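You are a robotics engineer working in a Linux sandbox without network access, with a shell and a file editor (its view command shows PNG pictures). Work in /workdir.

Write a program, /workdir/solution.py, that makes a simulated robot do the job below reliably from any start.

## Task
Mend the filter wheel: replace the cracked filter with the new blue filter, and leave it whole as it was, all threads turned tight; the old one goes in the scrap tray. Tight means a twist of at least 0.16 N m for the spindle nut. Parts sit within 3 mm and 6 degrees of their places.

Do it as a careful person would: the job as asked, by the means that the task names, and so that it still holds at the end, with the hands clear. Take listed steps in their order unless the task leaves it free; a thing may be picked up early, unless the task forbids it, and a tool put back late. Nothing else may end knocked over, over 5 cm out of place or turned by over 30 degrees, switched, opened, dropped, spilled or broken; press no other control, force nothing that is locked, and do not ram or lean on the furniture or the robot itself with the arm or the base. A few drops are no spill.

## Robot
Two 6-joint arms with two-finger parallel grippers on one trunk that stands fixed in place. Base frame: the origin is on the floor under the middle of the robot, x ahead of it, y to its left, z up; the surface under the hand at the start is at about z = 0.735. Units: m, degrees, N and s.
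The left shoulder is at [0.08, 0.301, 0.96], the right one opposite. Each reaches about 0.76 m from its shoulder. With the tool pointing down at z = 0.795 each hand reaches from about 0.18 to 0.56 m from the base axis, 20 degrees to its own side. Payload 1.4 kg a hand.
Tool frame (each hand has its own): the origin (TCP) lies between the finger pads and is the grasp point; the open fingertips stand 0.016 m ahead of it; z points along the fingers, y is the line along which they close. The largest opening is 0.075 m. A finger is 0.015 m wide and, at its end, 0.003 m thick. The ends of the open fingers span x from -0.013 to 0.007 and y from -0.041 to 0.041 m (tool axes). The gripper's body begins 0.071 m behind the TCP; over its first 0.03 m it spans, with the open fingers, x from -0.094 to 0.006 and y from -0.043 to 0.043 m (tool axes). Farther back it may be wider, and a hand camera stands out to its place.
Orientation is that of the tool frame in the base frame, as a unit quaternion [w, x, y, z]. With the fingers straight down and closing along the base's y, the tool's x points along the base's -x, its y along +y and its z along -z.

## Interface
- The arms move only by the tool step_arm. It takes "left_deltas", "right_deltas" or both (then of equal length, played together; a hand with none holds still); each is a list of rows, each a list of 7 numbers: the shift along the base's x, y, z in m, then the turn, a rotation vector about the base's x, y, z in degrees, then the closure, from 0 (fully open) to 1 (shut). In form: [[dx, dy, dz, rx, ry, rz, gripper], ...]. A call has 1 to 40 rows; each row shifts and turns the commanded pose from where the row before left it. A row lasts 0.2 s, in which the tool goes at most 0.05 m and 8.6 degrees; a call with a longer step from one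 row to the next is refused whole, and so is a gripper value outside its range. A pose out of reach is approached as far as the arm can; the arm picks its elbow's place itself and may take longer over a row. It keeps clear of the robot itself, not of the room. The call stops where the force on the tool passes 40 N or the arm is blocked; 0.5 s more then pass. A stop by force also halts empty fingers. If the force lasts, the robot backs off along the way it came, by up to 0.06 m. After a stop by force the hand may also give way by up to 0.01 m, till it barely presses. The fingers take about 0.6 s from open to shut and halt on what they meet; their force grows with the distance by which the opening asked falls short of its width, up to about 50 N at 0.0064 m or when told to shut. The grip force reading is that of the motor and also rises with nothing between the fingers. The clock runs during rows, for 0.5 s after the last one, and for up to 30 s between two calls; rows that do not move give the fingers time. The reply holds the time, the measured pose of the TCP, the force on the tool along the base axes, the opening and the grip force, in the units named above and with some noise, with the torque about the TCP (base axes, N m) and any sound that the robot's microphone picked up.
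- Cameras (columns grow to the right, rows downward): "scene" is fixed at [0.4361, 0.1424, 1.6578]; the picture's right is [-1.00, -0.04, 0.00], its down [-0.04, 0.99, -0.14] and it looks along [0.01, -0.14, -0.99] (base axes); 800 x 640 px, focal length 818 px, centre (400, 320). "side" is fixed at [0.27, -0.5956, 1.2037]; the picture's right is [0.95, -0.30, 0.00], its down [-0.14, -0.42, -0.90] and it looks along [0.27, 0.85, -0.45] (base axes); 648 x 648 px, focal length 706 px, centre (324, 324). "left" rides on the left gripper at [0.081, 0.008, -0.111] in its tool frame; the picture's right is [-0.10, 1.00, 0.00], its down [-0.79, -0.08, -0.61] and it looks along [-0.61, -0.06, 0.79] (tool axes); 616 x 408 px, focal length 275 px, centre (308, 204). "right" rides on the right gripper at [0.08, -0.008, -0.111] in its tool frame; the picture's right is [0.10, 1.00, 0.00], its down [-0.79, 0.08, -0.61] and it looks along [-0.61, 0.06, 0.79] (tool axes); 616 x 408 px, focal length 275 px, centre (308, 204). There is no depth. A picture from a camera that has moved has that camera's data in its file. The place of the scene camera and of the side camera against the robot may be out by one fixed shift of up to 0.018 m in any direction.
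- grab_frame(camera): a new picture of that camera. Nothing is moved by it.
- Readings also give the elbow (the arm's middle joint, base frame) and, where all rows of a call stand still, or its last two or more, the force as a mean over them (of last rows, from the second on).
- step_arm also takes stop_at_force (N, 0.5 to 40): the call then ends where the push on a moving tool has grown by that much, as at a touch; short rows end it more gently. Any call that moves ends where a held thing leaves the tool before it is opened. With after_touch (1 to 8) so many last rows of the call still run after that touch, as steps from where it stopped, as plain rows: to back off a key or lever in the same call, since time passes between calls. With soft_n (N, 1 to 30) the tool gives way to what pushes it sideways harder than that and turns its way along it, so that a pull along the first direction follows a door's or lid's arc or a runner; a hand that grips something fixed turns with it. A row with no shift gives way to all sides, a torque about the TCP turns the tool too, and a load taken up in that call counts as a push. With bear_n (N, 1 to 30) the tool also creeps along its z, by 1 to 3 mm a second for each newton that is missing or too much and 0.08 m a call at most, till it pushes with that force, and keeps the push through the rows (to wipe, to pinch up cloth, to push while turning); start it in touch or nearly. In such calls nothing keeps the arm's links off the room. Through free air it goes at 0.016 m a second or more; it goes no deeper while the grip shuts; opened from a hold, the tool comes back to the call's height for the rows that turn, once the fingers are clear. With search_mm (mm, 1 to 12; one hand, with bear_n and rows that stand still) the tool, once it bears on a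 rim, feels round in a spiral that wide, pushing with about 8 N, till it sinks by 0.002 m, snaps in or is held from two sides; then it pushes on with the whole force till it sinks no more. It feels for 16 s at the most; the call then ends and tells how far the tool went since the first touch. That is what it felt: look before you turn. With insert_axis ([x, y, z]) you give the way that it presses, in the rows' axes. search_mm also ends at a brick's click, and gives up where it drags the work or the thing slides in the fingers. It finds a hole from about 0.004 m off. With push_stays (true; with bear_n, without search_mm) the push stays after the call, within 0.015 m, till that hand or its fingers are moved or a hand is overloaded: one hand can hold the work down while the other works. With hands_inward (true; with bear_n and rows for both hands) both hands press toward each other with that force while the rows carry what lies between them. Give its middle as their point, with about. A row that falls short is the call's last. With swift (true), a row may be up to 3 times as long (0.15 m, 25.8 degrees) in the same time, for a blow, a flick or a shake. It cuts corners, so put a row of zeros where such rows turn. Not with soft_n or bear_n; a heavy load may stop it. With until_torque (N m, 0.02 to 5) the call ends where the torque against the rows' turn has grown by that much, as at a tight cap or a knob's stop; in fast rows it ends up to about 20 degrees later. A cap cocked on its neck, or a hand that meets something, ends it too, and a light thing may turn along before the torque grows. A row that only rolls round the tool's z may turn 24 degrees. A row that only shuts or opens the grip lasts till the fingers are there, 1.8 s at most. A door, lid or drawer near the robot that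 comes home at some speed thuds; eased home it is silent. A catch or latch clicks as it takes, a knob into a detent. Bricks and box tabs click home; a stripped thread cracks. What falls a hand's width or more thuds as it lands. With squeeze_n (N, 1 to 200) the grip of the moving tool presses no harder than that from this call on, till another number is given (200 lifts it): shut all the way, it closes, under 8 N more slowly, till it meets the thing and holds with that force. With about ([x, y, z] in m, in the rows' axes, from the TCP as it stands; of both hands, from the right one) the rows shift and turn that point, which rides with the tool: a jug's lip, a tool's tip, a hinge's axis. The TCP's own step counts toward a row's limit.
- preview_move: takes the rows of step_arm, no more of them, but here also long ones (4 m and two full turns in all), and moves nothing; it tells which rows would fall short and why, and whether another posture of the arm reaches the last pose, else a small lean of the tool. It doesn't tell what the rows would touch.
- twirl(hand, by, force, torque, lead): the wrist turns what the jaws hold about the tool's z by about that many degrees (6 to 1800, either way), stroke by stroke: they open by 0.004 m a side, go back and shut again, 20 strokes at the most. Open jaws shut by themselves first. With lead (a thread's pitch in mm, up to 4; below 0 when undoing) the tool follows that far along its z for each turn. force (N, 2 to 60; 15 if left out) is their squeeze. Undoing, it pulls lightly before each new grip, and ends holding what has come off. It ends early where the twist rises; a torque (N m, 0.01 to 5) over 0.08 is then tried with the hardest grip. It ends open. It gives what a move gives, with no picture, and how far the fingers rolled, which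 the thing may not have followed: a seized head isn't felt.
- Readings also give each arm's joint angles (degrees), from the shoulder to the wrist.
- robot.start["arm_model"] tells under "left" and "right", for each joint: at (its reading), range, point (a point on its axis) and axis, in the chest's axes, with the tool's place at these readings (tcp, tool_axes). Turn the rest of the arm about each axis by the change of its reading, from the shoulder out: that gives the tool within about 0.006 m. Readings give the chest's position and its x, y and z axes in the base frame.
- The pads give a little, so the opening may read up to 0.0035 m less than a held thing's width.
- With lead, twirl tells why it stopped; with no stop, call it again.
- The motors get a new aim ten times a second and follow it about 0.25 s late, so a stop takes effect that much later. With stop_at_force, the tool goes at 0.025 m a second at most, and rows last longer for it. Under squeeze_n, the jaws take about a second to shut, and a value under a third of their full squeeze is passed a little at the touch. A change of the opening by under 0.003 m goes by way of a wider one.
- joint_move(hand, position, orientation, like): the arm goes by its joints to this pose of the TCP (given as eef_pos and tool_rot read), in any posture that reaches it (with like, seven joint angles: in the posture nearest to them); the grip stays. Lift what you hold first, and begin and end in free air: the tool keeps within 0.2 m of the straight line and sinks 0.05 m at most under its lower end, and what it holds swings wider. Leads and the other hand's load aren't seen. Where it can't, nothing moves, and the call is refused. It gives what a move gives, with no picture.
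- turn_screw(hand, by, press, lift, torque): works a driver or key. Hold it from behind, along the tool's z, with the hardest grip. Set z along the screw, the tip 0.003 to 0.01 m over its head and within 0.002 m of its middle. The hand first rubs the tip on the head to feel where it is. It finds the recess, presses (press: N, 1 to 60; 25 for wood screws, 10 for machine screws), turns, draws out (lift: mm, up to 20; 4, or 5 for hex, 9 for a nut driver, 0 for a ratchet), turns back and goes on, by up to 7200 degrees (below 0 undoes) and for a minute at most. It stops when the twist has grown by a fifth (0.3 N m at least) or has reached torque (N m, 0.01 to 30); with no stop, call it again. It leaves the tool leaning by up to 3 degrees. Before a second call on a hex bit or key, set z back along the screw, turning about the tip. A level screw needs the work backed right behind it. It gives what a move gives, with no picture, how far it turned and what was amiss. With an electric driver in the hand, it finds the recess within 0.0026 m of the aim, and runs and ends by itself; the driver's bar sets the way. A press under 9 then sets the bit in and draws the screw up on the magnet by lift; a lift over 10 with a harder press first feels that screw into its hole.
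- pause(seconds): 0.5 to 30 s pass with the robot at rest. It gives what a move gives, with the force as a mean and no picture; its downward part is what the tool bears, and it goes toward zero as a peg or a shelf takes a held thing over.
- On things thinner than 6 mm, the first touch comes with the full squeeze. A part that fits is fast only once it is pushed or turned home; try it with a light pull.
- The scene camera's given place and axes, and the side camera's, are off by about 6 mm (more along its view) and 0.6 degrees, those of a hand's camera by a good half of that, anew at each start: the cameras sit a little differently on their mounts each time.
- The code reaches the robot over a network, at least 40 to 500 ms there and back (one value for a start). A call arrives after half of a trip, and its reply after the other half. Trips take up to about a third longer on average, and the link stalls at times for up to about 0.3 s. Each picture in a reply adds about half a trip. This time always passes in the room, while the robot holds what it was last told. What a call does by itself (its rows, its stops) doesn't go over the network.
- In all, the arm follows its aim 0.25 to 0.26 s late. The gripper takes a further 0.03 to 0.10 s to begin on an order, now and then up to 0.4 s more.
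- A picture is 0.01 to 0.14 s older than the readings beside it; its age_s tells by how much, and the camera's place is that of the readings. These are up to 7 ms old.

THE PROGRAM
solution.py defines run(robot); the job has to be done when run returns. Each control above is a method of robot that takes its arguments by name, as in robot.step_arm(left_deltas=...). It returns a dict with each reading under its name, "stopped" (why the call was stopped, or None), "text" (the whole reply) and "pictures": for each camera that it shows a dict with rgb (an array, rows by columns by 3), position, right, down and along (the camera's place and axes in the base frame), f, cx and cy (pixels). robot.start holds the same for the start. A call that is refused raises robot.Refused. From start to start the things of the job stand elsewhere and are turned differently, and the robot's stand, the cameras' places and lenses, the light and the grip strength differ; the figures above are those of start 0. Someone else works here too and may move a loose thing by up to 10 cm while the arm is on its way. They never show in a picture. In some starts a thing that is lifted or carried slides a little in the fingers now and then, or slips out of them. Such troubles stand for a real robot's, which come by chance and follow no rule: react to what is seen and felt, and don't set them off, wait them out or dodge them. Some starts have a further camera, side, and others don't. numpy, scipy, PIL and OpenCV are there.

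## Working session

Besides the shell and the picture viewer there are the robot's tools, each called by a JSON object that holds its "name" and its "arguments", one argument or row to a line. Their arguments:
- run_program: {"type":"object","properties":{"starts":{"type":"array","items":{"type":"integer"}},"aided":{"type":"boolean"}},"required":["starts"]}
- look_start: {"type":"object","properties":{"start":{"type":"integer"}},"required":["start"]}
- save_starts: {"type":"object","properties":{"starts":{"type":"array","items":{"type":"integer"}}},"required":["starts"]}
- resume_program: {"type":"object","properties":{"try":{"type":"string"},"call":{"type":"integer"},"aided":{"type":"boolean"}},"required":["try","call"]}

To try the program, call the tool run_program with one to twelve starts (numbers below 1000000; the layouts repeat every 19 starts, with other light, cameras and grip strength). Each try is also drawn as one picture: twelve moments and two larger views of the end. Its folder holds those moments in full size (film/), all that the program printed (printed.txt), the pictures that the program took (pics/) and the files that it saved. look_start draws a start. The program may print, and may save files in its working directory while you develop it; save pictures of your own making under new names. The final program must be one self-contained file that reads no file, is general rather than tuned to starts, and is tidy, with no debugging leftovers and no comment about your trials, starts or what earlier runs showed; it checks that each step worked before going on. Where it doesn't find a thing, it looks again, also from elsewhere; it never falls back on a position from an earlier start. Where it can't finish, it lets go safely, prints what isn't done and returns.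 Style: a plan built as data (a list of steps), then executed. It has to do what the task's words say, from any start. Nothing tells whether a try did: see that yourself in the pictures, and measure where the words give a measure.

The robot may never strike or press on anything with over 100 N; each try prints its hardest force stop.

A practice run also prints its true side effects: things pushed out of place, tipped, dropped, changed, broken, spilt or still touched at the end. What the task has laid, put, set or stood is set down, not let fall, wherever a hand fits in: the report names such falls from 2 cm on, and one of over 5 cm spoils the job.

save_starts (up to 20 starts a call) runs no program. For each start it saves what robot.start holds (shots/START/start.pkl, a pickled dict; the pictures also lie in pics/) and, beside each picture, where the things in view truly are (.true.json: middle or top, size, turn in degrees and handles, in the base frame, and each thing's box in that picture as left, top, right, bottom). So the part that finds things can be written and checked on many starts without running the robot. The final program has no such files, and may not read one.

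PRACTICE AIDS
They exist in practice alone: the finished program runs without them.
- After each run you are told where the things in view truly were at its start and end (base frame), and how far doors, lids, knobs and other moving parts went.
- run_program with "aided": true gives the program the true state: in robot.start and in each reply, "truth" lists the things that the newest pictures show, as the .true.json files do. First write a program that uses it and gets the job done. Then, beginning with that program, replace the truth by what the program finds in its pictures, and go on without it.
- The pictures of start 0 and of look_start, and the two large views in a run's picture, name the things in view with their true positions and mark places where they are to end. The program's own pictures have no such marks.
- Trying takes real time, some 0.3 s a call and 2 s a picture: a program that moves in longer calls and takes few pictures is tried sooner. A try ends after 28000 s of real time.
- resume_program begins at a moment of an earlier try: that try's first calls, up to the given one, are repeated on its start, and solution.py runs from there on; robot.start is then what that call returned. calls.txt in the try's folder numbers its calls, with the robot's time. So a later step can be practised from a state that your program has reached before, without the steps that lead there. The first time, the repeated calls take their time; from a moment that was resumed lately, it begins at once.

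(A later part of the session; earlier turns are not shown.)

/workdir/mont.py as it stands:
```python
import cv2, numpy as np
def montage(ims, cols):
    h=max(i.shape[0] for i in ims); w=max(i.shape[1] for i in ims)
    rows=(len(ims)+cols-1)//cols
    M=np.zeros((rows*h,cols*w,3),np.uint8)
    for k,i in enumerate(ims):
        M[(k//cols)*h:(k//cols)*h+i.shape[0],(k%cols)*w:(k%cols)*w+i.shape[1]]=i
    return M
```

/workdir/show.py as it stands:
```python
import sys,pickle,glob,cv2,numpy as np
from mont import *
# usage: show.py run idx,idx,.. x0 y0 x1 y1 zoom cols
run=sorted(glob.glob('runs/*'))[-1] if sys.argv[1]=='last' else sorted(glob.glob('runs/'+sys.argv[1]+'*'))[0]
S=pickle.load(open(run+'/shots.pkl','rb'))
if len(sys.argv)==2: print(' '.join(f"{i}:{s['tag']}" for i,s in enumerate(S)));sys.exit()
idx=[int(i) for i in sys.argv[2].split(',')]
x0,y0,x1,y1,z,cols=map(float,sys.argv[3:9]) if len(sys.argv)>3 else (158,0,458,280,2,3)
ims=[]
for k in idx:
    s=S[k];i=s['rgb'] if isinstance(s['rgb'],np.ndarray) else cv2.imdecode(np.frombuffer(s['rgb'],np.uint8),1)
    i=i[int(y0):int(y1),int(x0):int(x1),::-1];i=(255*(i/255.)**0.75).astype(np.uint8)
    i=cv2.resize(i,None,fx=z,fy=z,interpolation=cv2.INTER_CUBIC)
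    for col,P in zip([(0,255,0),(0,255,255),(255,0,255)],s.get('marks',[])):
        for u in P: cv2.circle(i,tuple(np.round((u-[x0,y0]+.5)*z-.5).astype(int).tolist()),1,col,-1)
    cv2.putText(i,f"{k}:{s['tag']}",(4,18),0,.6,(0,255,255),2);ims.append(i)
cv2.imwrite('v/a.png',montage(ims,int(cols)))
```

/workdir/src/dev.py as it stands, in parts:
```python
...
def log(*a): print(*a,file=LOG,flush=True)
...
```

```bash
cd /workdir; grep -n "STEP\|PRINT\|choose" runs/019_start0/log.txt; sed -n 1,75p runs/019_start0/log.txt | cut -c1-200
```

```text
1:STEP 0 survey scrap tray, new filter call 0 real 0s
32:STEP 1 unscrew spindle nut call 22 real 25s
321:STEP 2 set aside spindle nut call 216 real 505s
341:STEP 3 set aside belt pulley call 230 real 520s
342:       choose belt pulley [0.49 0.2 ]->[0.41 0.37]: ('left', np.int64(0), 10) 1.1s
387:STEP 4 set aside wheel cover call 257 real 553s
388:       choose wheel cover [0.49 0.2 ]->[0.26 0.16]: ('left', np.int64(-10), 10) 1.1s
435:STEP 5 set aside baffle ring call 286 real 584s
436:       choose baffle ring [0.44 0.2 ]->[0.43 0.46]: ('left', np.int64(0), 10) 1.5s
488:STEP 6 scrap cracked filter call 318 real 622s
489:       choose cracked filter [0.44 0.2 ]->[ 0.53 -0.14]: None 1.2s
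490:       choose cracked filter [0.44 0.2 ]->[ 0.38 -0.02]: ('left', np.int64(-10), 19) 1.2s
491:       choose cracked filter [ 0.38 -0.02]->[ 0.53 -0.14]: ('right', np.int64(30), 10) 0.8s
543:       choose cracked filter [ 0.38 -0.02]->[ 0.53 -0.14]: ('right', np.int64(30), 10) 0.9s
603:STEP 7 fit new filter call 395 real 720s
604:       choose new filter [0.58 0.04]->[0.44 0.2 ]: ('left', np.int64(-20), 25) 1.1s
865:PRINT fit new filter: the new filter does not go onto its seat
881:       choose new filter [ 0.38 -0.02]->[0.44 0.2 ]: ('left', np.int64(-10), 19) 1.1s
978:STEP 8 fit baffle ring call 621 real 987s
979:       choose baffle ring [0.43 0.46]->[0.44 0.2 ]: ('left', np.int64(0), 10) 1.1s
988:PRINT fit baffle ring: the baffle ring is not where it was
1028:       choose baffle ring [0.43 0.46]->[0.44 0.2 ]: ('left', np.int64(0), 10) 1.1s
1094:STEP 9 fit wheel cover call 688 real 1070s
1095:       choose wheel cover [0.26 0.16]->[0.49 0.2 ]: ('left', np.int64(-10), 10) 1.0s
1128:PRINT fit wheel cover: the module is not in sight
1144:       choose wheel cover [ 0.38 -0.02]->[0.49 0.2 ]: ('left', np.int64(-10), 10) 1.1s
1180:PRINT fit wheel cover: the module is not in sight
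1196:       choose wheel cover [ 0.38 -0.02]->[0.49 0.2 ]: ('left', np.int64(-10), 10) 1.1s
1228:PRINT fit wheel cover: the module is not in sight
1244:       choose wheel cover [ 0.38 -0.02]->[0.49 0.2 ]: ('left', np.int64(-10), 10) 1.1s
1276:PRINT fit wheel cover: the module is not in sight
1291:       choose wheel cover [ 0.38 -0.02]->[0.49 0.2 ]: ('left', np.int64(-10), 10) 1.1s
1323:PRINT fit wheel cover: the module is not in sight
1339:       choose wheel cover [ 0.38 -0.02]->[0.49 0.2 ]: ('left', np.int64(-10), 10) 1.0s
1371:PRINT fit wheel cover: the module is not in sight
1387:PRINT Not done from fit wheel cover
STEP 0 survey scrap tray, new filter call 0 real 0s
   1 t2 l travel n5 cmd[-61.1 102.2 -13.2] got[-62.5 101.9 -11.4] at[268.6 419.7 981.8] y0 l0 F[3.9 1.4 0.9] Mz0.08 w74.8
   2 t6 r travel n17 cmd[  -3.6 -412.2  -13.2] got[  -5.2 -410.3  -11.9] at[ 268.4 -418.1  981.3] y-0 l0 F[-3.7  1.2 -1.8] Mz-0.07 w75.0
   3 look#0 scene pictures
       module share0.91 n455 tries1 at[0.49 0.2  0.75]
   4 t8 l engage n1 cmd[ 1.4  0.3 -1.8] got[ 1.4  0.9 -2.1] at[-218.4   223.67  244.7 ] y0 l0 F[ 0.8 -0.9  1.4] Mz0.02 w74.8
   5 t9 l jaws n1 cmd[0. 0. 0.] got[ 0.4 -0.4 -0.1] at[-218.    223.27  244.6 ] y-0 l0 F[-1.2  0.2 -0.5] Mz-0.01 w29.8
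   7 t11 l jaws n1 cmd[0. 0. 0.] got[-0.1  0.1  0. ] at[-218.1   223.37  244.6 ] y-0 l0 F[ 0.9  0.  -0.1] Mz-0.04 w74.3
   9 t14 l travel n12 cmd[ 165.   -216.28  -69.85] got[ 165.1 -215.5  -71.3] at[-53.     7.87 173.3 ] y-14 l12 F[-6.   2.3 -0.8] Mz-0.05 w74.3
  10 look#1 left study_module
       module share0.95 n370 tries1 d[-2.97  4.53 -3.91] turn[-0.2   1.42 -0.65]
  11 t16 l travel n5 cmd[  6.62 -26.58  -1.09] got[  7.75 -27.39   0.07] at[-46.69 -25.28 175.99] y21 l13 F[1.1 0.6 0.4] Mz-0.04 w74.3
  12 look#2 left study_module
       module share0.93 n343 tries1 d[-0.89 -0.97  0.64] turn[ 0.01  0.1  -0.17]
  13 t20 l travel n11 cmd[ 7.31 59.96 -0.61] got[ 7.81 60.9  -2.41] at[-38.22  36.49 172.88] y-48 l12 F[ 0.  -0.7  0.4] Mz0.00 w74.3
  14 look#3 left study_module
       module share0.88 n305 tries1 d[0.35 1.36 0.2 ] turn[-0.05  0.02  0.17]
  15 t22 l travel n5 cmd[-14.86 -27.78   2.25] got[-14.41 -27.43   2.78] at[-52.95   7.68 175.48] y-14 l12 F[ 4.  -0.6  0.2] Mz-0.03 w74.3
  16 look#4 left study_module
       module share0.95 n370 tries1 d[-0.06 -1.67 -0.17] turn[-0.09 -0.13 -0.24]
  17 t24 l travel n6 cmd[  4.5  -33.43  -1.2 ] got[  3.86 -34.16  -0.14] at[-48.67 -25.32 175.64] y22 l12 F[-0.4  0.2  1. ] Mz-0.05 w74.3
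  18 look#5 left study_module
       module share0.94 n353 tries1 d[-0.57 -0.07 -0.43] turn[-0.04  0.27  0.1 ]
  19 t27 l travel n11 cmd[10.3  61.34 -1.13] got[ 9.64 62.12 -2.02] at[-39.32  36.82 173.8 ] y-48 l12 F[-2.8  0.  -0.4] Mz0.01 w74.3
  20 look#6 left study_module
       module share0.89 n306 tries1 d[0.7  1.75 0.07] turn[ 0.16 -0.08  0.18]
  21 t30 l travel n11 cmd[-177.65  186.45   74.67] got[-178.88  186.04   72.22] at[-218.55  221.72  245.91] y-0 l0 F[3.9 1.5 0.1] Mz0.04 w74.3
  22 look#7 scene pictures
       module share0.91 n455 tries1 d[-0.  0.  0.] turn[0. 0. 0.]
       scrap tray share0.88 n105 tries1 at[ 0.53 -0.14  0.73]
       new filter share1.00 n61 tries1 at[0.58 0.04 0.74]
STEP 1 unscrew spindle nut call 22 real 25s
  23 t32 l jaws n1 cmd[0. 0. 0.] got[-0.1  -0.1  -0.21] at[-218.65  221.62  245.71] y-0 l0 F[ 0.9 -0.6  0.7] Mz-0.03 w39.6
  24 t36 l travel n13 cmd[ 217.01 -219.74  -85.02] got[ 217.01 -218.04  -80.82] at[ -1.64   3.58 164.88] y-74 l10 F[-6.9  0.7 -1.2] Mz0.04 w39.6
  25 look#8 left close_in
       module share0.98 n329 tries1 d[ 0.38 -0.97  1.19] turn[-0.34  0.04 -0.24]
       fit locate share0.92 n87 d[ 0.13 -0.07  1.01] turn[-0.15 -0.3   0.  ]
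  26 t37 l close_in n3 cmd[  1.84  -2.78 -22.5 ] got[  2.5   -3.98 -21.41] at[  0.34  -0.42 142.3 ] y-74 l10 F[-5.8  0.6 -0.7] Mz-0.03 w39.6
  27 look#9 left close_in
       module share0.98 n307 tries1 d[-0.05 -1.05 -0.29] turn[-0.13 -0.02 -0.05]
       fit locate share0.89 n85 d[ 0.12 -0.13 -0.32] turn[ 0.25 -0.25  0.  ]
  28 t39 l close_in n2 cmd[ -0.72   0.42 -13.72] got[ -1.04  -0.41 -14.27] at[ -0.6   -0.11 128.32] y-74 l10 F[-2.3  0.9 -1.2] Mz-0.04 w39.6
  29 look#10 left close_in
       module share0.97 n284 tries1 d[ 0.41 -0.19  0.  ] turn[ 0.07 -0.12  0.04]
       fit locate share0.87 n83 d[ 0.01 -0.11 -0.02] turn[0.42 0.1  0.  ]
  30 t41 l close_in n3 cmd[  0.47   0.5  -10.45] got[ 1.35  0.48 -9.19] at[  0.61   0.71 119.13] y-73 l10 F[-2.   0.7  1.2] Mz-0.01 w39.6
  31 look#11 left close_in
       module share0.97 n275 tries1 d[0.18 0.98 0.05] turn[-0.    0.09  0.13]
       fit locate share0.82 n78 d[-0.   -0.15 -0.15] turn[0.63 0.34 0.  ]
  32 t42 l close_in n3 cmd[-0.49  0.98 -8.35] got[-0.17  0.2  -8.99] at[  0.07  -0.08 110.09] y-73 l10 F[0.7 0.2 1. ] Mz0.00 w39.6
  33 look#12 left close_in
       module share0.97 n273 tries1 d[-0.06  0.16  0.14] turn[0.01 0.02 0.01]
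       fit locate share0.82 n78 d[ 0.04 -0.09  0.07] turn[ 0.62  0.01 -0.  ]
  34 t44 l close_in n1 cmd[-0.31  0.92  0.86] got[0.3  0.41 0.5 ] at[  0.4    0.18 110.45] y-74 l10 F[ 0.3  0.1 -0.8] Mz0.04 w39.6
  35 look#13 left close_in
       module share0.96 n270 tries1 d[0.18 0.2  0.54] turn[-0.04  0.    0.04]
       fit locate share0.84 n81 d[ 0.02 -0.09  0.08] turn[ 0.53 -0.04  0.  ]
  36 t45 l close_in n1 cmd[-0.43  0.79  0.97] got[-2.08  1.33 -0.32] at[ -1.87   1.25 109.59] y-73 l10 F[-5.   1.2 -0.2] Mz0.03 w39.6
  37 t46 l jaws n1 cmd[0. 0. 0.] got[ 1.49 -0.01  0.63] at[ -0.38   1.24 110.22] y-73 l10 F[ 4.3 -1.   0.3] Mz-0.02 w24.8
  38 t50 l turn_nut n16 cmd[-2.32 -2.57  0.87] got[-0.39 -2.11 -0.13] at[ -0.77  -0.87 110.09] y46 l10 F[-1.2  0.2  1. ] Mz-0.07 w24.8
  39 t51 l jaws n1 cmd[0. 0. 0.] got[0.   0.11 0.96] at[ -0.77  -0.77 111.05] y46 l10 F[-4.7  0.8 -0.4] Mz-0.02 w39.9
  40 t55 l turn_nut n16 cmd[ 2.29  2.23 -0.57] got[-0.4   2.51 -0.45] at[ -1.17   1.74 110.6 ] y-73 l10 F[ 2.8 -0.6 -0.6] Mz0.01 w39.9
  41 look#14 left strokes
       module share0.97 n273 tries1 d[-0.17 -1.33 -0.22] turn[-0.2  -0.12 -0.18]
       fit locate share0.84 n80 d[ 0.02 -0.1   0.18] turn[0.74 0.29 0.  ]
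  42 t56 l strokes n1 cmd[ 0.59 -1.95  0.22] got[ 0.67 -1.93  2.02] at[ -0.11   0.75 112.86] y-74 l10 F[-2.8  0.4 -0.5] Mz-0.03 w39.9
  43 look#15 left strokes
       module share0.98 n277 tries1 d[-0.15 -0.56  0.09] turn[ 0.18 -0.05 -0.11]
       fit locate share0.82 n78 d[ 0.04 -0.12  0.03] turn[0.68 0.07 0.  ]
  44 t58 l strokes n1 cmd[-0.34 -0.95 -1.67] got[-0.4  -0.8  -2.11] at[ -0.27   0.87 110.65] y-74 l10 F[1.7 0.  0.6] Mz0.02 w39.9
  45 t59 l jaws n1 cmd[0. 0. 0.] got[ 0.5  -0.3  -0.29] at[  0.23   0.56 110.36] y-74 l10 F[ 0.7  0.5 -0.6] Mz0.05 w24.6
  46 t63 l turn_nut n16 cmd[-2.64 -1.    0.85] got[-0.09  0.13  0.34] at[  0.14   0.69 110.69] y46 l11 F[ 3.8 -0.9  1. ] Mz-0.07 w24.5
  47 t65 l jaws n1 cmd[0. 0. 0.] got[ 0.4  -0.01  0.01] at[  0.54   0.68 110.71] y46 l11 F[0.6 0.4 1. ] Mz0.04 w39.7
  48 t69 l turn_nut n16 cmd[ 1.62 -1.17 -0.44] got[-0.43 -2.37  0.24] at[  0.12  -1.68 110.95] y-73 l10 F[ 2.  -0.2  0.4] Mz0.01 w39.7
  49 look#16 left strokes
```

```bash
cd /workdir && L=runs/019_start0/log.txt; c() { sed -n $1p $L | sed -E 's/ +/ /g; s/\[ /[/g; s/ \]/]/g' | cut -c1-170; }; awk 'NR>32&&NR<321' $L | grep -c look; awk 'NR>32&&NR<321' $L | grep "feel\|turn_nut" | sed -E 's/ +/ /g; s/\[ /[/g; s/ \]/]/g' | tail -32 | cut -c1-150; echo; c 640,700
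```

```text
47
 145 t214 l turn_nut n16 cmd[2.28 0.93 -0.53] got[-0.1 0.17 3.01] at[-0.52 -0.01 117.42] y-73 l10 F[4.6 -1.7 -0.4] Mz0.04 w39.6
 151 t222 l turn_nut n16 cmd[-2.1 -1.98 0.82] got[-0.54 -2.38 0.35] at[-0.84 -1.48 115.29] y46 l10 F[5.1 -1.5 1.9] Mz-0.08 w24.3
 152 t223 l feel n1 cmd[0.01 -0. 2.] got[0.21 0.51 0.2] at[-0.63 -0.97 115.49] y46 l10 F[-3.7 0.5 -4.2] Mz-0.04 w24.3
 153 t224 l feel n1 cmd[0.01 -0. 2.] got[-0.1 0.1 0.49] at[-0.73 -0.87 115.97] y46 l10 F[-7.9 0.7 -8.4] Mz-0.05 w24.3
 154 t225 l feel n1 cmd[-0.01 0. -3.13] got[-0.2 -0.71 -0.7] at[-0.94 -1.57 115.27] y46 l10 F[-3.9 1.1 -2.2] Mz-0.04 w24.3
 156 t230 l turn_nut n16 cmd[1.85 3.69 -0.49] got[0.55 4.09 1.98] at[-0.49 2.41 117.26] y-73 l10 F[-3.3 0.8 0.2] Mz0.03 w39.5
 162 t239 l turn_nut n16 cmd[-2.77 -0.63 0.87] got[-0.01 -0.38 0.99] at[0.4 0.04 115.35] y46 l10 F[7.8 -0.9 -0.1] Mz-0.05 w24.8
 163 t240 l feel n1 cmd[0.01 -0. 2.] got[-0.1 0.11 -0.1] at[0.3 0.15 115.26] y46 l10 F[1.9 0. -0.2] Mz-0.06 w24.8
 164 t241 l feel n1 cmd[0.01 -0. 2.] got[-0. -0.2 0.4] at[0.3 -0.06 115.66] y46 l10 F[-2.7 0.6 -5.1] Mz-0.05 w24.8
 165 t241 l feel n1 cmd[-0.01 0. -3.49] got[0. -0.2 -0.7] at[0.3 -0.26 114.96] y46 l10 F[4.1 0.1 0.6] Mz-0.01 w24.8
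 167 t247 l turn_nut n16 cmd[1.63 -0.07 -0.53] got[-1.8 -0.62 1.72] at[-1.6 -0.48 116.47] y-73 l10 F[6.7 -1.5 0.3] Mz-0.04 w39.6
 175 t257 l turn_nut n16 cmd[-2.65 -0.65 0.88] got[-0.34 -1.35 0.58] at[0.02 -0.96 116.01] y46 l10 F[7.7 -2.1 -0.9] Mz-0.08 w24.7
 176 t258 l feel n1 cmd[0.01 -0. 2.] got[-0.21 -0.81 0.21] at[-0.19 -1.77 116.23] y46 l10 F[3.2 -1.1 -1.2] Mz-0.09 w24.7
 177 t259 l feel n1 cmd[0.01 -0. 2.] got[0.1 0.1 0.2] at[-0.08 -1.67 116.43] y46 l10 F[-1.9 -0.1 -5.4] Mz-0.05 w24.7
 178 t260 l feel n1 cmd[-0.01 0. -3.41] got[-0.1 -0.3 -0.6] at[-0.19 -1.97 115.83] y46 l10 F[4.4 -1.3 0.5] Mz-0.01 w24.7
 180 t265 l turn_nut n16 cmd[0.34 4.03 -0.49] got[-1.31 6.92 1.53] at[-1.7 4.65 117.25] y-73 l10 F[-6.1 2.1 0.4] Mz0.00 w39.7
 186 t273 l turn_nut n16 cmd[-2.45 -1.23 0.85] got[-0.22 -0.49 0.2] at[-0.14 0.15 114.68] y46 l10 F[0.1 0.9 0.1] Mz-0.10 w24.6
 187 t274 l feel n1 cmd[0.01 -0. 2.] got[0. 0.1 0.21] at[-0.14 0.26 114.89] y46 l10 F[-2.3 -0.1 -2.8] Mz-0.08 w24.6
 188 t275 l feel n1 cmd[0.01 -0. 2.] got[-0. 0. 0.5] at[-0.14 0.26 115.39] y46 l10 F[-5.7 0.9 -7.8] Mz-0.08 w24.6
 189 t276 l feel n1 cmd[-0.01 0. -3.11] got[0.11 0.4 -0.4] at[-0.04 0.66 114.99] y46 l10 F[8.6 -1.6 0.9] Mz-0.02 w24.6
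 191 t281 l turn_nut n16 cmd[2.45 -1. -0.51] got[-0.42 -3.48 1.59] at[-0.35 -2.62 116.17] y-73 l10 F[5.6 -1.1 -1.] Mz0.03 w39.7
 199 t291 l turn_nut n16 cmd[-2.72 -2.39 0.86] got[-0.14 -2.77 0.5] at[-0.25 -1.48 116.98] y46 l10 F[8.9 -2.9 0.8] Mz-0.08 w24.5
 200 t291 l feel n1 cmd[0.01 -0. 2.] got[-0.2 -0.2 0.09] at[-0.45 -1.67 117.07] y46 l10 F[1.5 -0.3 -2.5] Mz-0.08 w24.5
 201 t292 l feel n1 cmd[0.01 -0. 2.] got[0. 0.1 0.3] at[-0.45 -1.57 117.37] y46 l10 F[-5. 1.2 -7.2] Mz-0.06 w24.5
 202 t293 l feel n1 cmd[-0.01 0. -3.42] got[-0.09 0.92 -0.7] at[-0.54 -0.66 116.67] y46 l10 F[5.1 -1.8 0.9] Mz0.00 w24.5
 204 t299 l turn_nut n16 cmd[1.4 2.85 -0.49] got[0.04 2.96 1.81] at[-0.51 1.59 118.18] y-73 l10 F[-0.8 0.9 0.6] Mz0.05 w39.8
 210 t307 l turn_nut n16 cmd[-1.38 0.23 0.88] got[1.01 1.32 0.69] at[0.96 0.92 117.17] y46 l10 F[3.9 -0.9 0.6] Mz-0.05 w24.5
 211 t308 l feel n1 cmd[0.01 -0. 2.] got[-0.2 0.41 1.77] at[0.76 1.33 118.94] y46 l10 F[-1.4 0.1 -1.7] Mz-0.04 w24.5
 212 t308 l feel n1 cmd[0.01 -0. 2.] got[-0.5 0. 1.51] at[0.25 1.33 120.45] y46 l10 F[1.7 -0.5 -1.8] Mz0.02 w24.5
 213 t309 l feel n1 cmd[0.01 -0. 2.] got[-0. 0. 1.3] at[0.25 1.33 121.75] y46 l10 F[-0.7 0.1 -1.6] Mz0.00 w24.5
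 214 t310 l feel n1 cmd[0.01 -0. 2.] got[-0. 0.11 1.59] at[0.24 1.44 123.34] y46 l10 F[0.4 0.5 -2.7] Mz-0.04 w24.5
 215 t311 l feel n1 cmd[0.01 -0. 2.] got[0.09 -0. 2.2] at[0.34 1.44 125.53] y46 l10 F[0.1 -0.4 -1.9] Mz-0.02 w24.5

 belief-truth blue filter [3.22 -0.5 -2.38] tilt6/0.2
 420 t571 l insert n2 cmd[0.85 0.55 -6.64] got[0.75 -0.73 -6.19] at[-49.31 1.79 69.71] y-21 l24 F[-2.2 0.9 -0.3] Mz-0.03 w23.8
 421 look#113 left insert
 module share0.76 n253 tries4 d[0.53 -0.57 0.39] turn[-0.22 -0.2 -0.11]
 belief-truth blue filter [3.58 -0.91 -1.81] tilt7/0.4
 422 t572 l insert n1 cmd[0.43 1.06 -4.27] got[1.92 1.31 -4.36] at[-47.68 3.29 65.15] y-20 l25 F[-2.8 -1. 1.2] Mz0.03 w23.8
 423 look#114 left insert
 module share0.71 n235 tries4 d[0.6 2.15 0.04] turn[-0.03 0.02 0.37]
 belief-truth blue filter [3.97 -0.52 -2.2] tilt6/0.0
 424 t574 l insert n1 cmd[-0.88 1.61 -1.82] got[-2.06 1.41 -2.28] at[-50.35 2.83 62.81] y-20 l25 F[-0.2 -0.3 0.2] Mz-0.01 w23.8
 425 look#115 left insert
 module share0.72 n234 tries4 d[-0.3 -0.07 0.21] turn[0.12 0.08 0.03]
 belief-truth blue filter [4.13 -0.86 -1.77] tilt6/0.0
 426 t575 l insert n1 cmd[1. -0.01 0.78] got[1.78 0.31 0.8] at[-48.36 3.37 63.32] y-20 l25 F[-1.7 -0.4 -0.6] Mz0.02 w23.8
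 427 look#116 left insert
 module share0.76 n248 tries4 d[0.07 -0.04 -0.24] turn[-0.16 -0.05 -0.01]
 belief-truth blue filter [3.93 -0.69 -1.67] tilt6/0.2
 428 t576 l insert n1 cmd[-0.79 -0.18 -0.31] got[-1.09 0.6 -1.09] at[-49.46 3.83 62.52] y-20 l25 F[-5. 0.7 0.] Mz-0.02 w23.8
 429 look#117 left insert
 module share0.71 n232 tries4 d[-0.4 0.23 -0.27] turn[0.22 -0.02 -0.07]
 belief-truth blue filter [4.25 -0.12 -2.49] tilt6/0.1
 430 t578 l feel n1 cmd[-0.01 0. -1.8] got[0.1 -1.01 -1.1] at[-48.94 2.78 61.7] y-20 l25 F[0.1 0.2 0.6] Mz0.02 w23.8
 431 t579 l feel n1 cmd[-0.01 0. -1.8] got[0.42 0.4 -1.91] at[-48.52 3.18 59.79] y-20 l25 F[-1.2 0.2 -0.1] Mz0.00 w23.8
 432 t580 l feel n1 cmd[-0.01 0. -1.8] got[1.17 -1.52 -1.27] at[-47.35 1.66 58.52] y-20 l25 F[-0.4 0.4 1.6] Mz0.01 w23.8
 433 t580 l feel n1 cmd[-0.01 0. -1.8] got[0.7 0.8 -0.78] at[-46.65 2.46 57.74] y-20 l25 F[-0.2 0.3 2.8] Mz-0.03 w23.8
 434 t581 l feel n1 cmd[-0.01 0. -1.8] got[0.49 0.21 -0.28] at[-46.16 2.67 57.46] y-20 l25 F[1.7 -0.1 6.5] Mz0.02 w23.8
 435 t582 l feel n1 cmd[0.02 -0.01 3.22] got[-0.01 -0.41 0.6] at[-46.17 2.26 58.06] y-20 l25 F[1.3 -0.6 -1.4] Mz0.03 w23.8
 436 t584 l insert n6 cmd[0.16 -0.05 27.3] got[-3.09 0.45 24.93] at[-49.26 2.71 82.99] y-20 l25 F[-0.3 -0.1 -1.] Mz-0.03 w23.8
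 437 look#118 left mind_grip
 module share0.78 n255 tries4 d[0.23 -1.61 0.48] turn[-0.06 -0.01 -0.01]
 belief-truth blue filter [3.79 -0.67 -1.76] tilt7/0.2
 fit mind_grip share0.78 n32 d[1.36 0.43 -0.24] turn[6.68 -5.84 0.03]
 438 t586 l insert n2 cmd[1.08 0.92 -5.04] got[2.21 1.56 -3.9] at[-47.28 5.78 78.62] y-20 l21 F[-1.5 1.4 -0.8] Mz0.00 w23.8
 439 look#119 left insert
 module share0.82 n270 tries1 d[-0.14 -0.16 -0.18] turn[-0.09 -0.01 -0.15]
 belief-truth blue filter [4.04 -1.56 -2.08] tilt5/0.1
 440 t587 l insert n2 cmd[-1. -0.28 -8.98] got[-1.34 -0.1 -8.87] at[-48.48 5.58 69.96] y-20 l21 F[-0.3 0.3 0.8] Mz-0.04 w23.8
 441 look#120 left insert
 module share0.79 n259 tries4 d[-0.05 -0.53 -0.06] turn[-0.11 -0.01 -0.04]
 belief-truth blue filter [3.72 -1.31 -2.87] tilt5/0.2
 442 t589 l insert n1 cmd[0.33 -0.53 -4.17] got[0.6 -0. -4.84] at[-47.83 5.93 65.19] y-20 l21 F[3.6 -1.6 -0.5] Mz0.01 w23.8
 443 look#121 left insert
 module share0.75 n240 tries4 d[0.62 0.63 0.59] turn[-0.01 -0.15 0.]
 belief-truth blue filter [3.95 -1.99 -2.16] tilt5/0.1
 444 t590 l feel n1 cmd[-0.01 0. -1.99] got[-0.2 -0.2 -1.68] at[-48.47 5.1 63.05] y-20 l21 F[-1.1 0.2 0.7] Mz0.01 w23.8
 445 t591 l feel n1 cmd[-0.01 0. -1.99] got[-0.18 0.91 -1.7] at[-48.65 6.01 61.35] y-20 l21 F[0.9 -0.2 0.9] Mz0.03 w23.8
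 446 t592 l feel n1 cmd[-0.01 0. -1.99] got[-0.38 -0.71 -2.5] at[-49.04 5.29 58.85] y-20 l21 F[-4.7 1.4 3.9] Mz-0.05 w23.8
 447 t593 l feel n1 cmd[-0.01 0. -1.99] got[-0.09 0.4 -0.6] at[-49.13 5.7 58.25] y-20 l21 F[-4.3 0.2 4.4] Mz0.04 w23.8
 448 t594 l feel n1 cmd[-0.01 0. -1.99] got[0.29 -0.61 -0.59] at[-48.84 5.09 57.66] y-20 l21 F[-3.6 -0.2 7.1] Mz0.02 w23.8
 449 t595 l feel n1 cmd[0.01 -0. 2.64] got[0.89 -0. 0.69] at[-47.95 5.09 58.35] y-20 l21 F[1.8 0. 0.3] Mz0.05 w23.8
 450 t597 l insert n6 cmd[0.14 -0.03 27.64] got[0.28 -0.18 24.89] at[-47.67 4.91 83.24] y-20 l21 F[0.3 0. -1.9] Mz-0.02 w23.8
 451 look#122 left mind_grip
 module share0.80 n264 tries2 d[-0.25 -0.02 -0.25] turn[0.06 0.13 0.14]
 belief-truth blue filter [3.64 -1.18 -2.5] tilt7/0.2
 fit mind_grip share0.83 n34 d[-1.95 0.21 1.46] turn[-1.26 6.12 -0.03]
 452 t598 l insert n2 cmd[0.49 -0.79 -8.78] got[-0.72 -1.24 -7.21] at[-48.31 3.89 76.17] y-21 l26 F[2.5 -0.7 -1.6] Mz-0.01 w23.8
 453 look#123 left insert
 module share0.74 n241 tries4 d[0.03 -0.45 0.38] turn[0.08 -0.11 -0.15]
 belief-truth blue filter [3.4 -1.33 -0.33] tilt2/0.2
 454 t600 l insert n2 cmd[0.75 0.01 -7.73] got[0.12 -0.92 -5.86] at[-48.08 3.38 70.02] y-21 l26 F[0.7 0.3 0.8] Mz-0.04 w23.8
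 455 look#124 left insert
```

```bash
cd /workdir && cat > lg.sh <<'E'
# lg.sh run from,to [grep]
L=$(ls -d runs/$1* | head -1)/log.txt
sed -n $2p $L | grep -E "${3:-.}" | sed -E 's/ +/ /g; s/\[ /[/g; s/ \]/]/g; s/np.int64//; s/([0-9]\.[0-9])[0-9]([] ])/\1\2/g' | cut -c1-${4:-150}
E
sh lg.sh 019 603,636; python3 show.py 019 104,108,109,110,111,115,122,117 190 20 430 220 1.9 4
```

```text
STEP 7 fit new filter call 395 real 720s
 choose new filter [0.5 0.0]->[0.4 0.2]: ('left', (-20), 25) 1.1s
 396 t544 r travel n18 cmd[-262.7 -286.1 180.9] got[-263.3 -277.7 186.9] at[-218.8 -616.1 244.2] y0 l0 F[1.4 -0.8 -0.8] Mz-0.0 w33.9
 397 t545 l jaws n1 cmd[0. 0. 0.] got[-0.1 0.3 0.1] at[-217.5 223.5 247.2] y-0 l0 F[-0.1 -0.1 -0.1] Mz-0.0 w34.1
 398 t550 l travel n21 cmd[309.7 -373.6 -166.6] got[307.6 -380.4 -163.6] at[90.1 -156.9 83.5] y-20 l25 F[0.7 -0.6 0.5] Mz0.0 w34.1
 399 look#104 left close_in
 new filter share0.9 n57 tries1 d[1.6 -2.0 -1.3] turn[0.1 0.1 0.]
 400 t552 l close_in n4 cmd[1.7 -1.6 -28.9] got[0.7 -0.5 -31.3] at[90.8 -157.5 52.2] y-20 l25 F[-5.5 3.6 1.] Mz0.0 w34.1
 401 look#105 left close_in
 new filter share1.0 n61 tries1 d[0.2 -0.1 -0.9] turn[0.0 0.0 0.]
 402 t553 l close_in n2 cmd[1.2 -1.1 -10.6] got[0.5 -1.4 -12.4] at[91.4 -158.9 39.7] y-20 l25 F[8.1 -3.4 -1.1] Mz-0.0 w34.1
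 403 look#106 left close_in
 new filter share0.9 n60 tries1 d[0.7 -1.7 1.3] turn[-0.1 -0.2 -0.]
 404 t554 l close_in n3 cmd[1.3 -1.4 -7.7] got[2.0 -1. -5.4] at[93.4 -159.9 34.3] y-20 l25 F[-0.3 0.3 0.8] Mz-0.0 w34.1
 405 look#107 left close_in
 new filter share0.9 n59 tries1 d[-0.9 0.7 -0.9] turn[-0.0 0.1 0.]
 406 t556 l close_in n3 cmd[-1.6 0.2 -10.3] got[-1.4 0.3 -11.4] at[92.0 -159.6 22.8] y-20 l25 F[1.3 -0.9 -0.3] Mz0.0 w34.1
 407 look#108 left close_in
 new filter share0.9 n60 tries1 d[0.1 -0.2 0.1] turn[-0.1 0.0 -0.]
 408 t557 l close_in n1 cmd[-0.0 -0.2 1.3] got[0.6 -0.8 1.8] at[92.7 -160.4 24.7] y-20 l25 F[-8.1 3.7 1.] Mz0.0 w34.1
 409 look#109 left close_in
 new filter share0.9 n56 tries1 d[-0.4 0.0 -0.4] turn[-0.1 0.1 -0.]
 410 t558 l close_in n1 cmd[-1.1 0.5 -1.] got[-1.8 2.2 -2.7] at[90.8 -158.2 21.9] y-20 l25 F[10.3 -5.6 -2.2] Mz0.0 w34.1
 411 t560 l jaws n1 cmd[0. 0. 0.] got[-0.2 -1.2 -0.2] at[90.6 -159.4 21.6] y-20 l25 F[3.9 -2.9 0.1] Mz-0.0 w23.8
 412 look#110 left take_hold
 fit take_hold share1.0 n42 d[1.1 -0.6 0.4] turn[-0.2 -0.5 0.]
 413 t562 l pick n5 cmd[-0.0 0.0 20.0] got[0.1 -0.1 18.9] at[90.8 -159.5 40.6] y-20 l25 F[1.2 0.4 -1.1] Mz0.0 w23.8
 414 t564 l travel n5 cmd[-0.3 0.1 79.9] got[0.4 -0.6 75.6] at[91.2 -160.1 116.2] y-20 l26 F[-0.8 1.2 0.8] Mz-0.0 w23.8 | left hand out of reach, appr
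 415 t566 l travel n9 cmd[-141.1 162.9 2.9] got[-141.2 166.7 1.3] at[-50.0 6.5 117.6] y-20 l23 F[4.3 -0.8 -0.4] Mz0.0 w23.8
 416 t567 l travel n2 cmd[1.1 -1.5 -22.4] got[0.7 -1.1 -20.8] at[-49.3 5.4 96.8] y-20 l24 F[-1.9 0. 0.7] Mz0.0 w23.8
 417 look#111 left mind_grip
 module share0.8 n274 tries1 d[-1.0 -1.9 -0.6] turn[0.0 0.1 -0.2]
 belief-truth blue filter [3.5 -1.6 -2.0] tilt0/0.2
 fit mind_grip share0.8 n33 d[-0.3 -0.5 0.0] turn[-6.1 1.6 -0.0]
```

View /workdir/v/a.png

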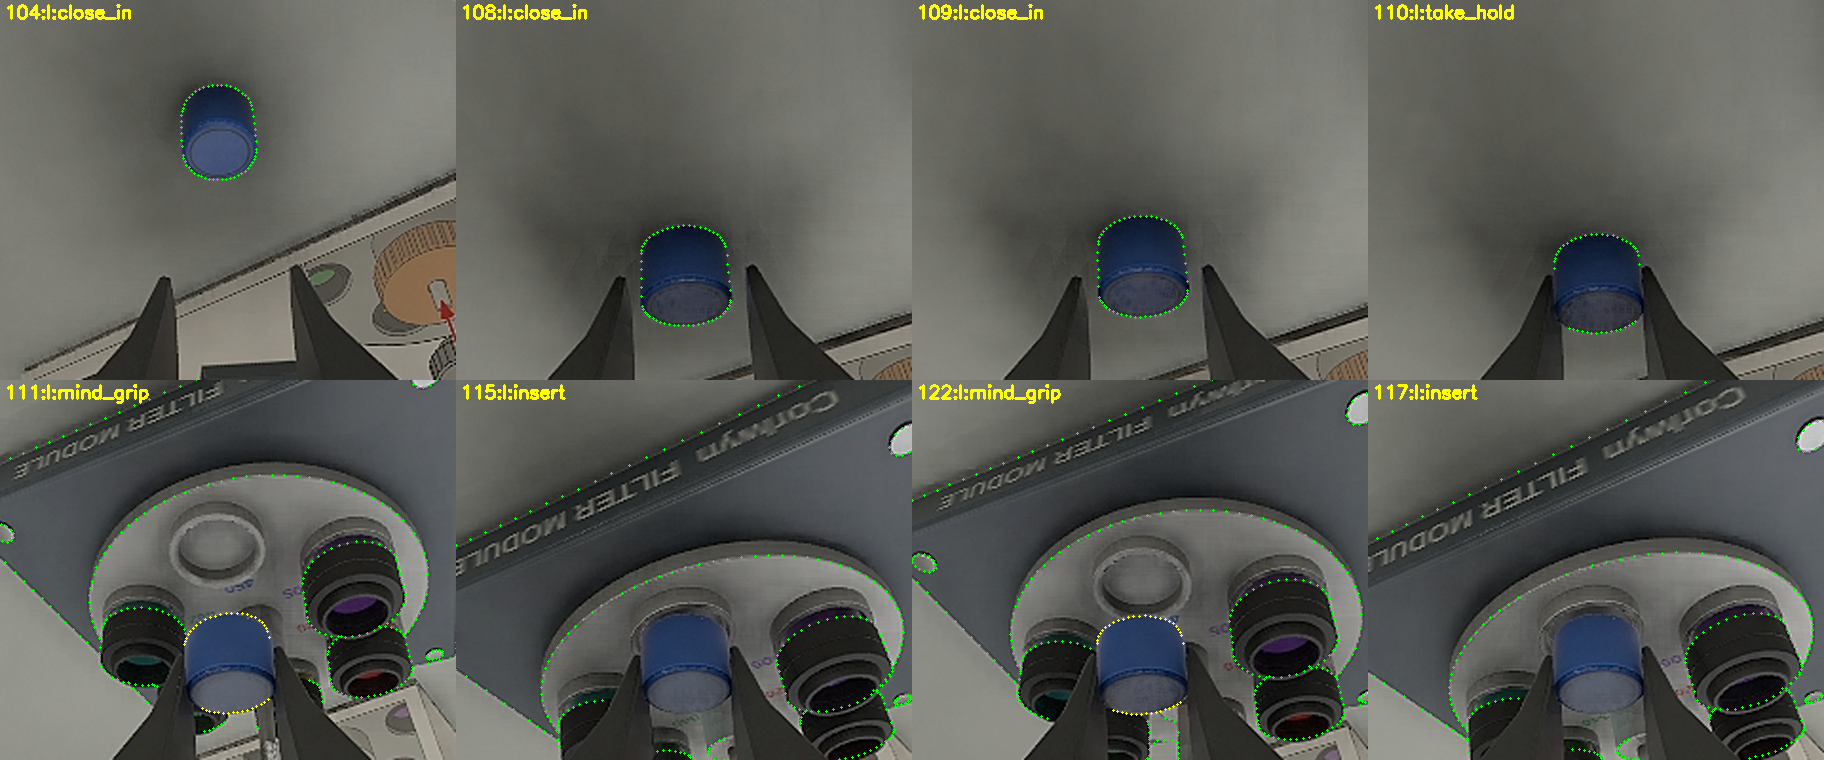

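```bash
cd /workdir && sh lg.sh 019 978,992; sh lg.sh 019 1112,1128; python3 show.py 019 | tr ' ' '\n' | sed -n '176,215p' | tr '\n' ' '
```

```text
STEP 8 fit baffle ring call 621 real 987s
 choose baffle ring [0.4 0.4]->[0.4 0.2]: ('left', (0), 10) 1.1s
 622 t770 l jaws n1 cmd[0. 0. 0.] got[0.1 -0. 0.] at[-50.7 5.2 93.4] y-10 l16 F[0.5 0.1 -1.3] Mz-0.0 w40.1
 623 t773 l travel n11 cmd[-9.8 254.2 -16.5] got[-6.3 257.7 -16.0] at[-57.0 263.0 77.4] y-0 l10 F[-3.5 -2.2 0.8] Mz0.0 w40.1
 624 look#175 left close_in
 module share0.6 n151 tries4 d[1.4 -2.4 -1.5] turn[-1.2 -0.0 0.1]
 baffle ring NOT FOUND [0.54, 0.54, 0.54, 0.54, 0.47, 0.47, 0.31, 0.2]
 625 look#176 left close_in
 module share0.7 n153 tries4 d[0.1 -0.6 0.9] turn[-0.3 -0.0 -0.]
 baffle ring NOT FOUND [0.51, 0.51, 0.51, 0.51, 0.46, 0.46, 0.19, 0.2]
PRINT fit baffle ring: the baffle ring is not where it was
 626 t775 l jaws n1 cmd[0. 0. 0.] got[0.2 -0.1 0.4] at[-57.5 263.5 85.3] y-0 l10 F[-2.7 -0.9 -0.3] Mz0.0 w47.9
 627 t779 l recover n15 cmd[0.2 0.1 70.4] got[-2.3 -0.0 67.5] at[-59.9 263.4 152.8] y0 l10 F[-0.8 0. -1.3] Mz0.0 w47.9
 628 t781 l travel n8 cmd[-158.2 -42.4 93.9] got[-157.6 -42.1 93.2] at[-217.5 221.2 246.1] y-0 l0 F[-3.1 -3. -2.3] Mz0.0 w47.9
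 629 look#177 scene pictures
 700 t865 l close_in n3 cmd[0.6 0.8 -11.4] got[0. 0. 0.] at[-232.3 -35.9 35.7] y-10 l10 F[-0.8 1. 2.] Mz0.0 w55.0 | left hand out of reach, approached
 701 look#204 left close_in
 wheel cover share0.9 n346 tries1 d[0.0 -0.0 0.0] turn[-0.3 0.4 -0.]
 702 t866 l close_in n3 cmd[0.7 0.8 -11.4] got[0. 0. 0.] at[-232.3 -35.9 35.7] y-10 l10 F[0.2 -1.1 1.1] Mz0.0 w55.0 | left hand out of reach, approach
 703 t868 l jaws n1 cmd[0. 0. 0.] got[0.2 -0.5 -1.0] at[-232.0 -36.5 34.7] y-10 l10 F[-0.6 1.4 0.3] Mz-0.0 w36.5
 704 look#205 left take_hold
 fit take_hold share0.9 n323 d[1.6 -1.7 0.0] turn[-0.0 0.3 9.3]
 705 t870 l pick n5 cmd[0.1 -0.0 20.] got[-0.5 1.8 19.4] at[-232.6 -34.7 54.2] y-10 l10 F[-1. 0.1 -2.5] Mz0.0 w36.5
 706 t871 l travel n3 cmd[0.2 -0.1 50.0] got[0.7 -1.1 50.1] at[-231.8 -35.8 104.4] y-10 l10 F[1. 1. -1.8] Mz-0.0 w36.5
 707 t874 l travel n10 cmd[229.2 36.8 67.6] got[228.4 37.3 68.8] at[-3.4 1.4 173.2] y-19 l10 F[-7.9 1.7 -2.6] Mz0.0 w36.5
 708 look#206 left mind_grip
 belief-truth wheel cover [-0.4 0.4 0.6] tilt0/0.2
 fit mind_grip share0.8 n294 d[-0.0 0.0 0.0] turn[0.0 0.0 0.0]
 709 t875 l insert n4 cmd[0.3 -0.4 -19.6] got[-0.2 -0.1 -19.2] at[-3.6 1.3 154.] y-20 l10 F[0.8 -0.4 -0.3] Mz0.0 w36.5
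 710 look#207 left insert
 belief-truth wheel cover [-0.7 -0.6 0.4] tilt0/0.2
PRINT fit wheel cover: the module is not in sight
175:l:close_in 176:l:close_in 177:s:pictures 178:s:pictures 179:l:pictures 180:l:pictures 181:l:pictures 182:l:pictures 183:l:pictures 184:l:pictures 185:l:close_in 186:l:close_in 187:l:close_in 188:l:close_in 189:l:close_in 190:l:take_hold 191:l:mind_grip 192:l:insert 193:l:insert 194:l:insert 195:l:insert 196:l:insert 197:l:insert 198:l:fit 199:l:close_in 200:l:close_in 201:l:close_in 202:l:close_in 203:l:close_in 204:l:close_in 205:l:take_hold 206:l:mind_grip 207:l:insert 208:l:mind_grip 209:l:close_in 210:l:close_in 211:l:close_in 212:l:close_in 213:l:close_in 214:l:close_in 
```

```bash
cd /workdir && python3 show.py 019 175,177,204,206,207,197 0 0 616 408 1 3; sh lg.sh 019 1094,1112 "out of reach" 330 | head -2
```

```text
 696 t862 l close_in n3 cmd[1.9 0.0 -9.7] got[1.2 -0.7 -5.0] at[-232.2 -35.9 35.8] y-10 l10 F[-0.1 0.2 2.] Mz0.0 w55.0 | left hand out of reach, approached as far as the arm can: row 3 (row 3: the arm would meet the robot's body; short by 0.003 m and 0.0 degrees)
 698 t864 l close_in n3 cmd[0.6 0.9 -11.5] got[-0.1 -0. -0.1] at[-232.3 -35.9 35.7] y-10 l10 F[-0.4 0. 1.3] Mz0.0 w55.0 | left hand out of reach, approached as far as the arm can: row 1 (row 1: the arm would meet the robot's body; short by 0.004 m and 0.0 degrees)
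```

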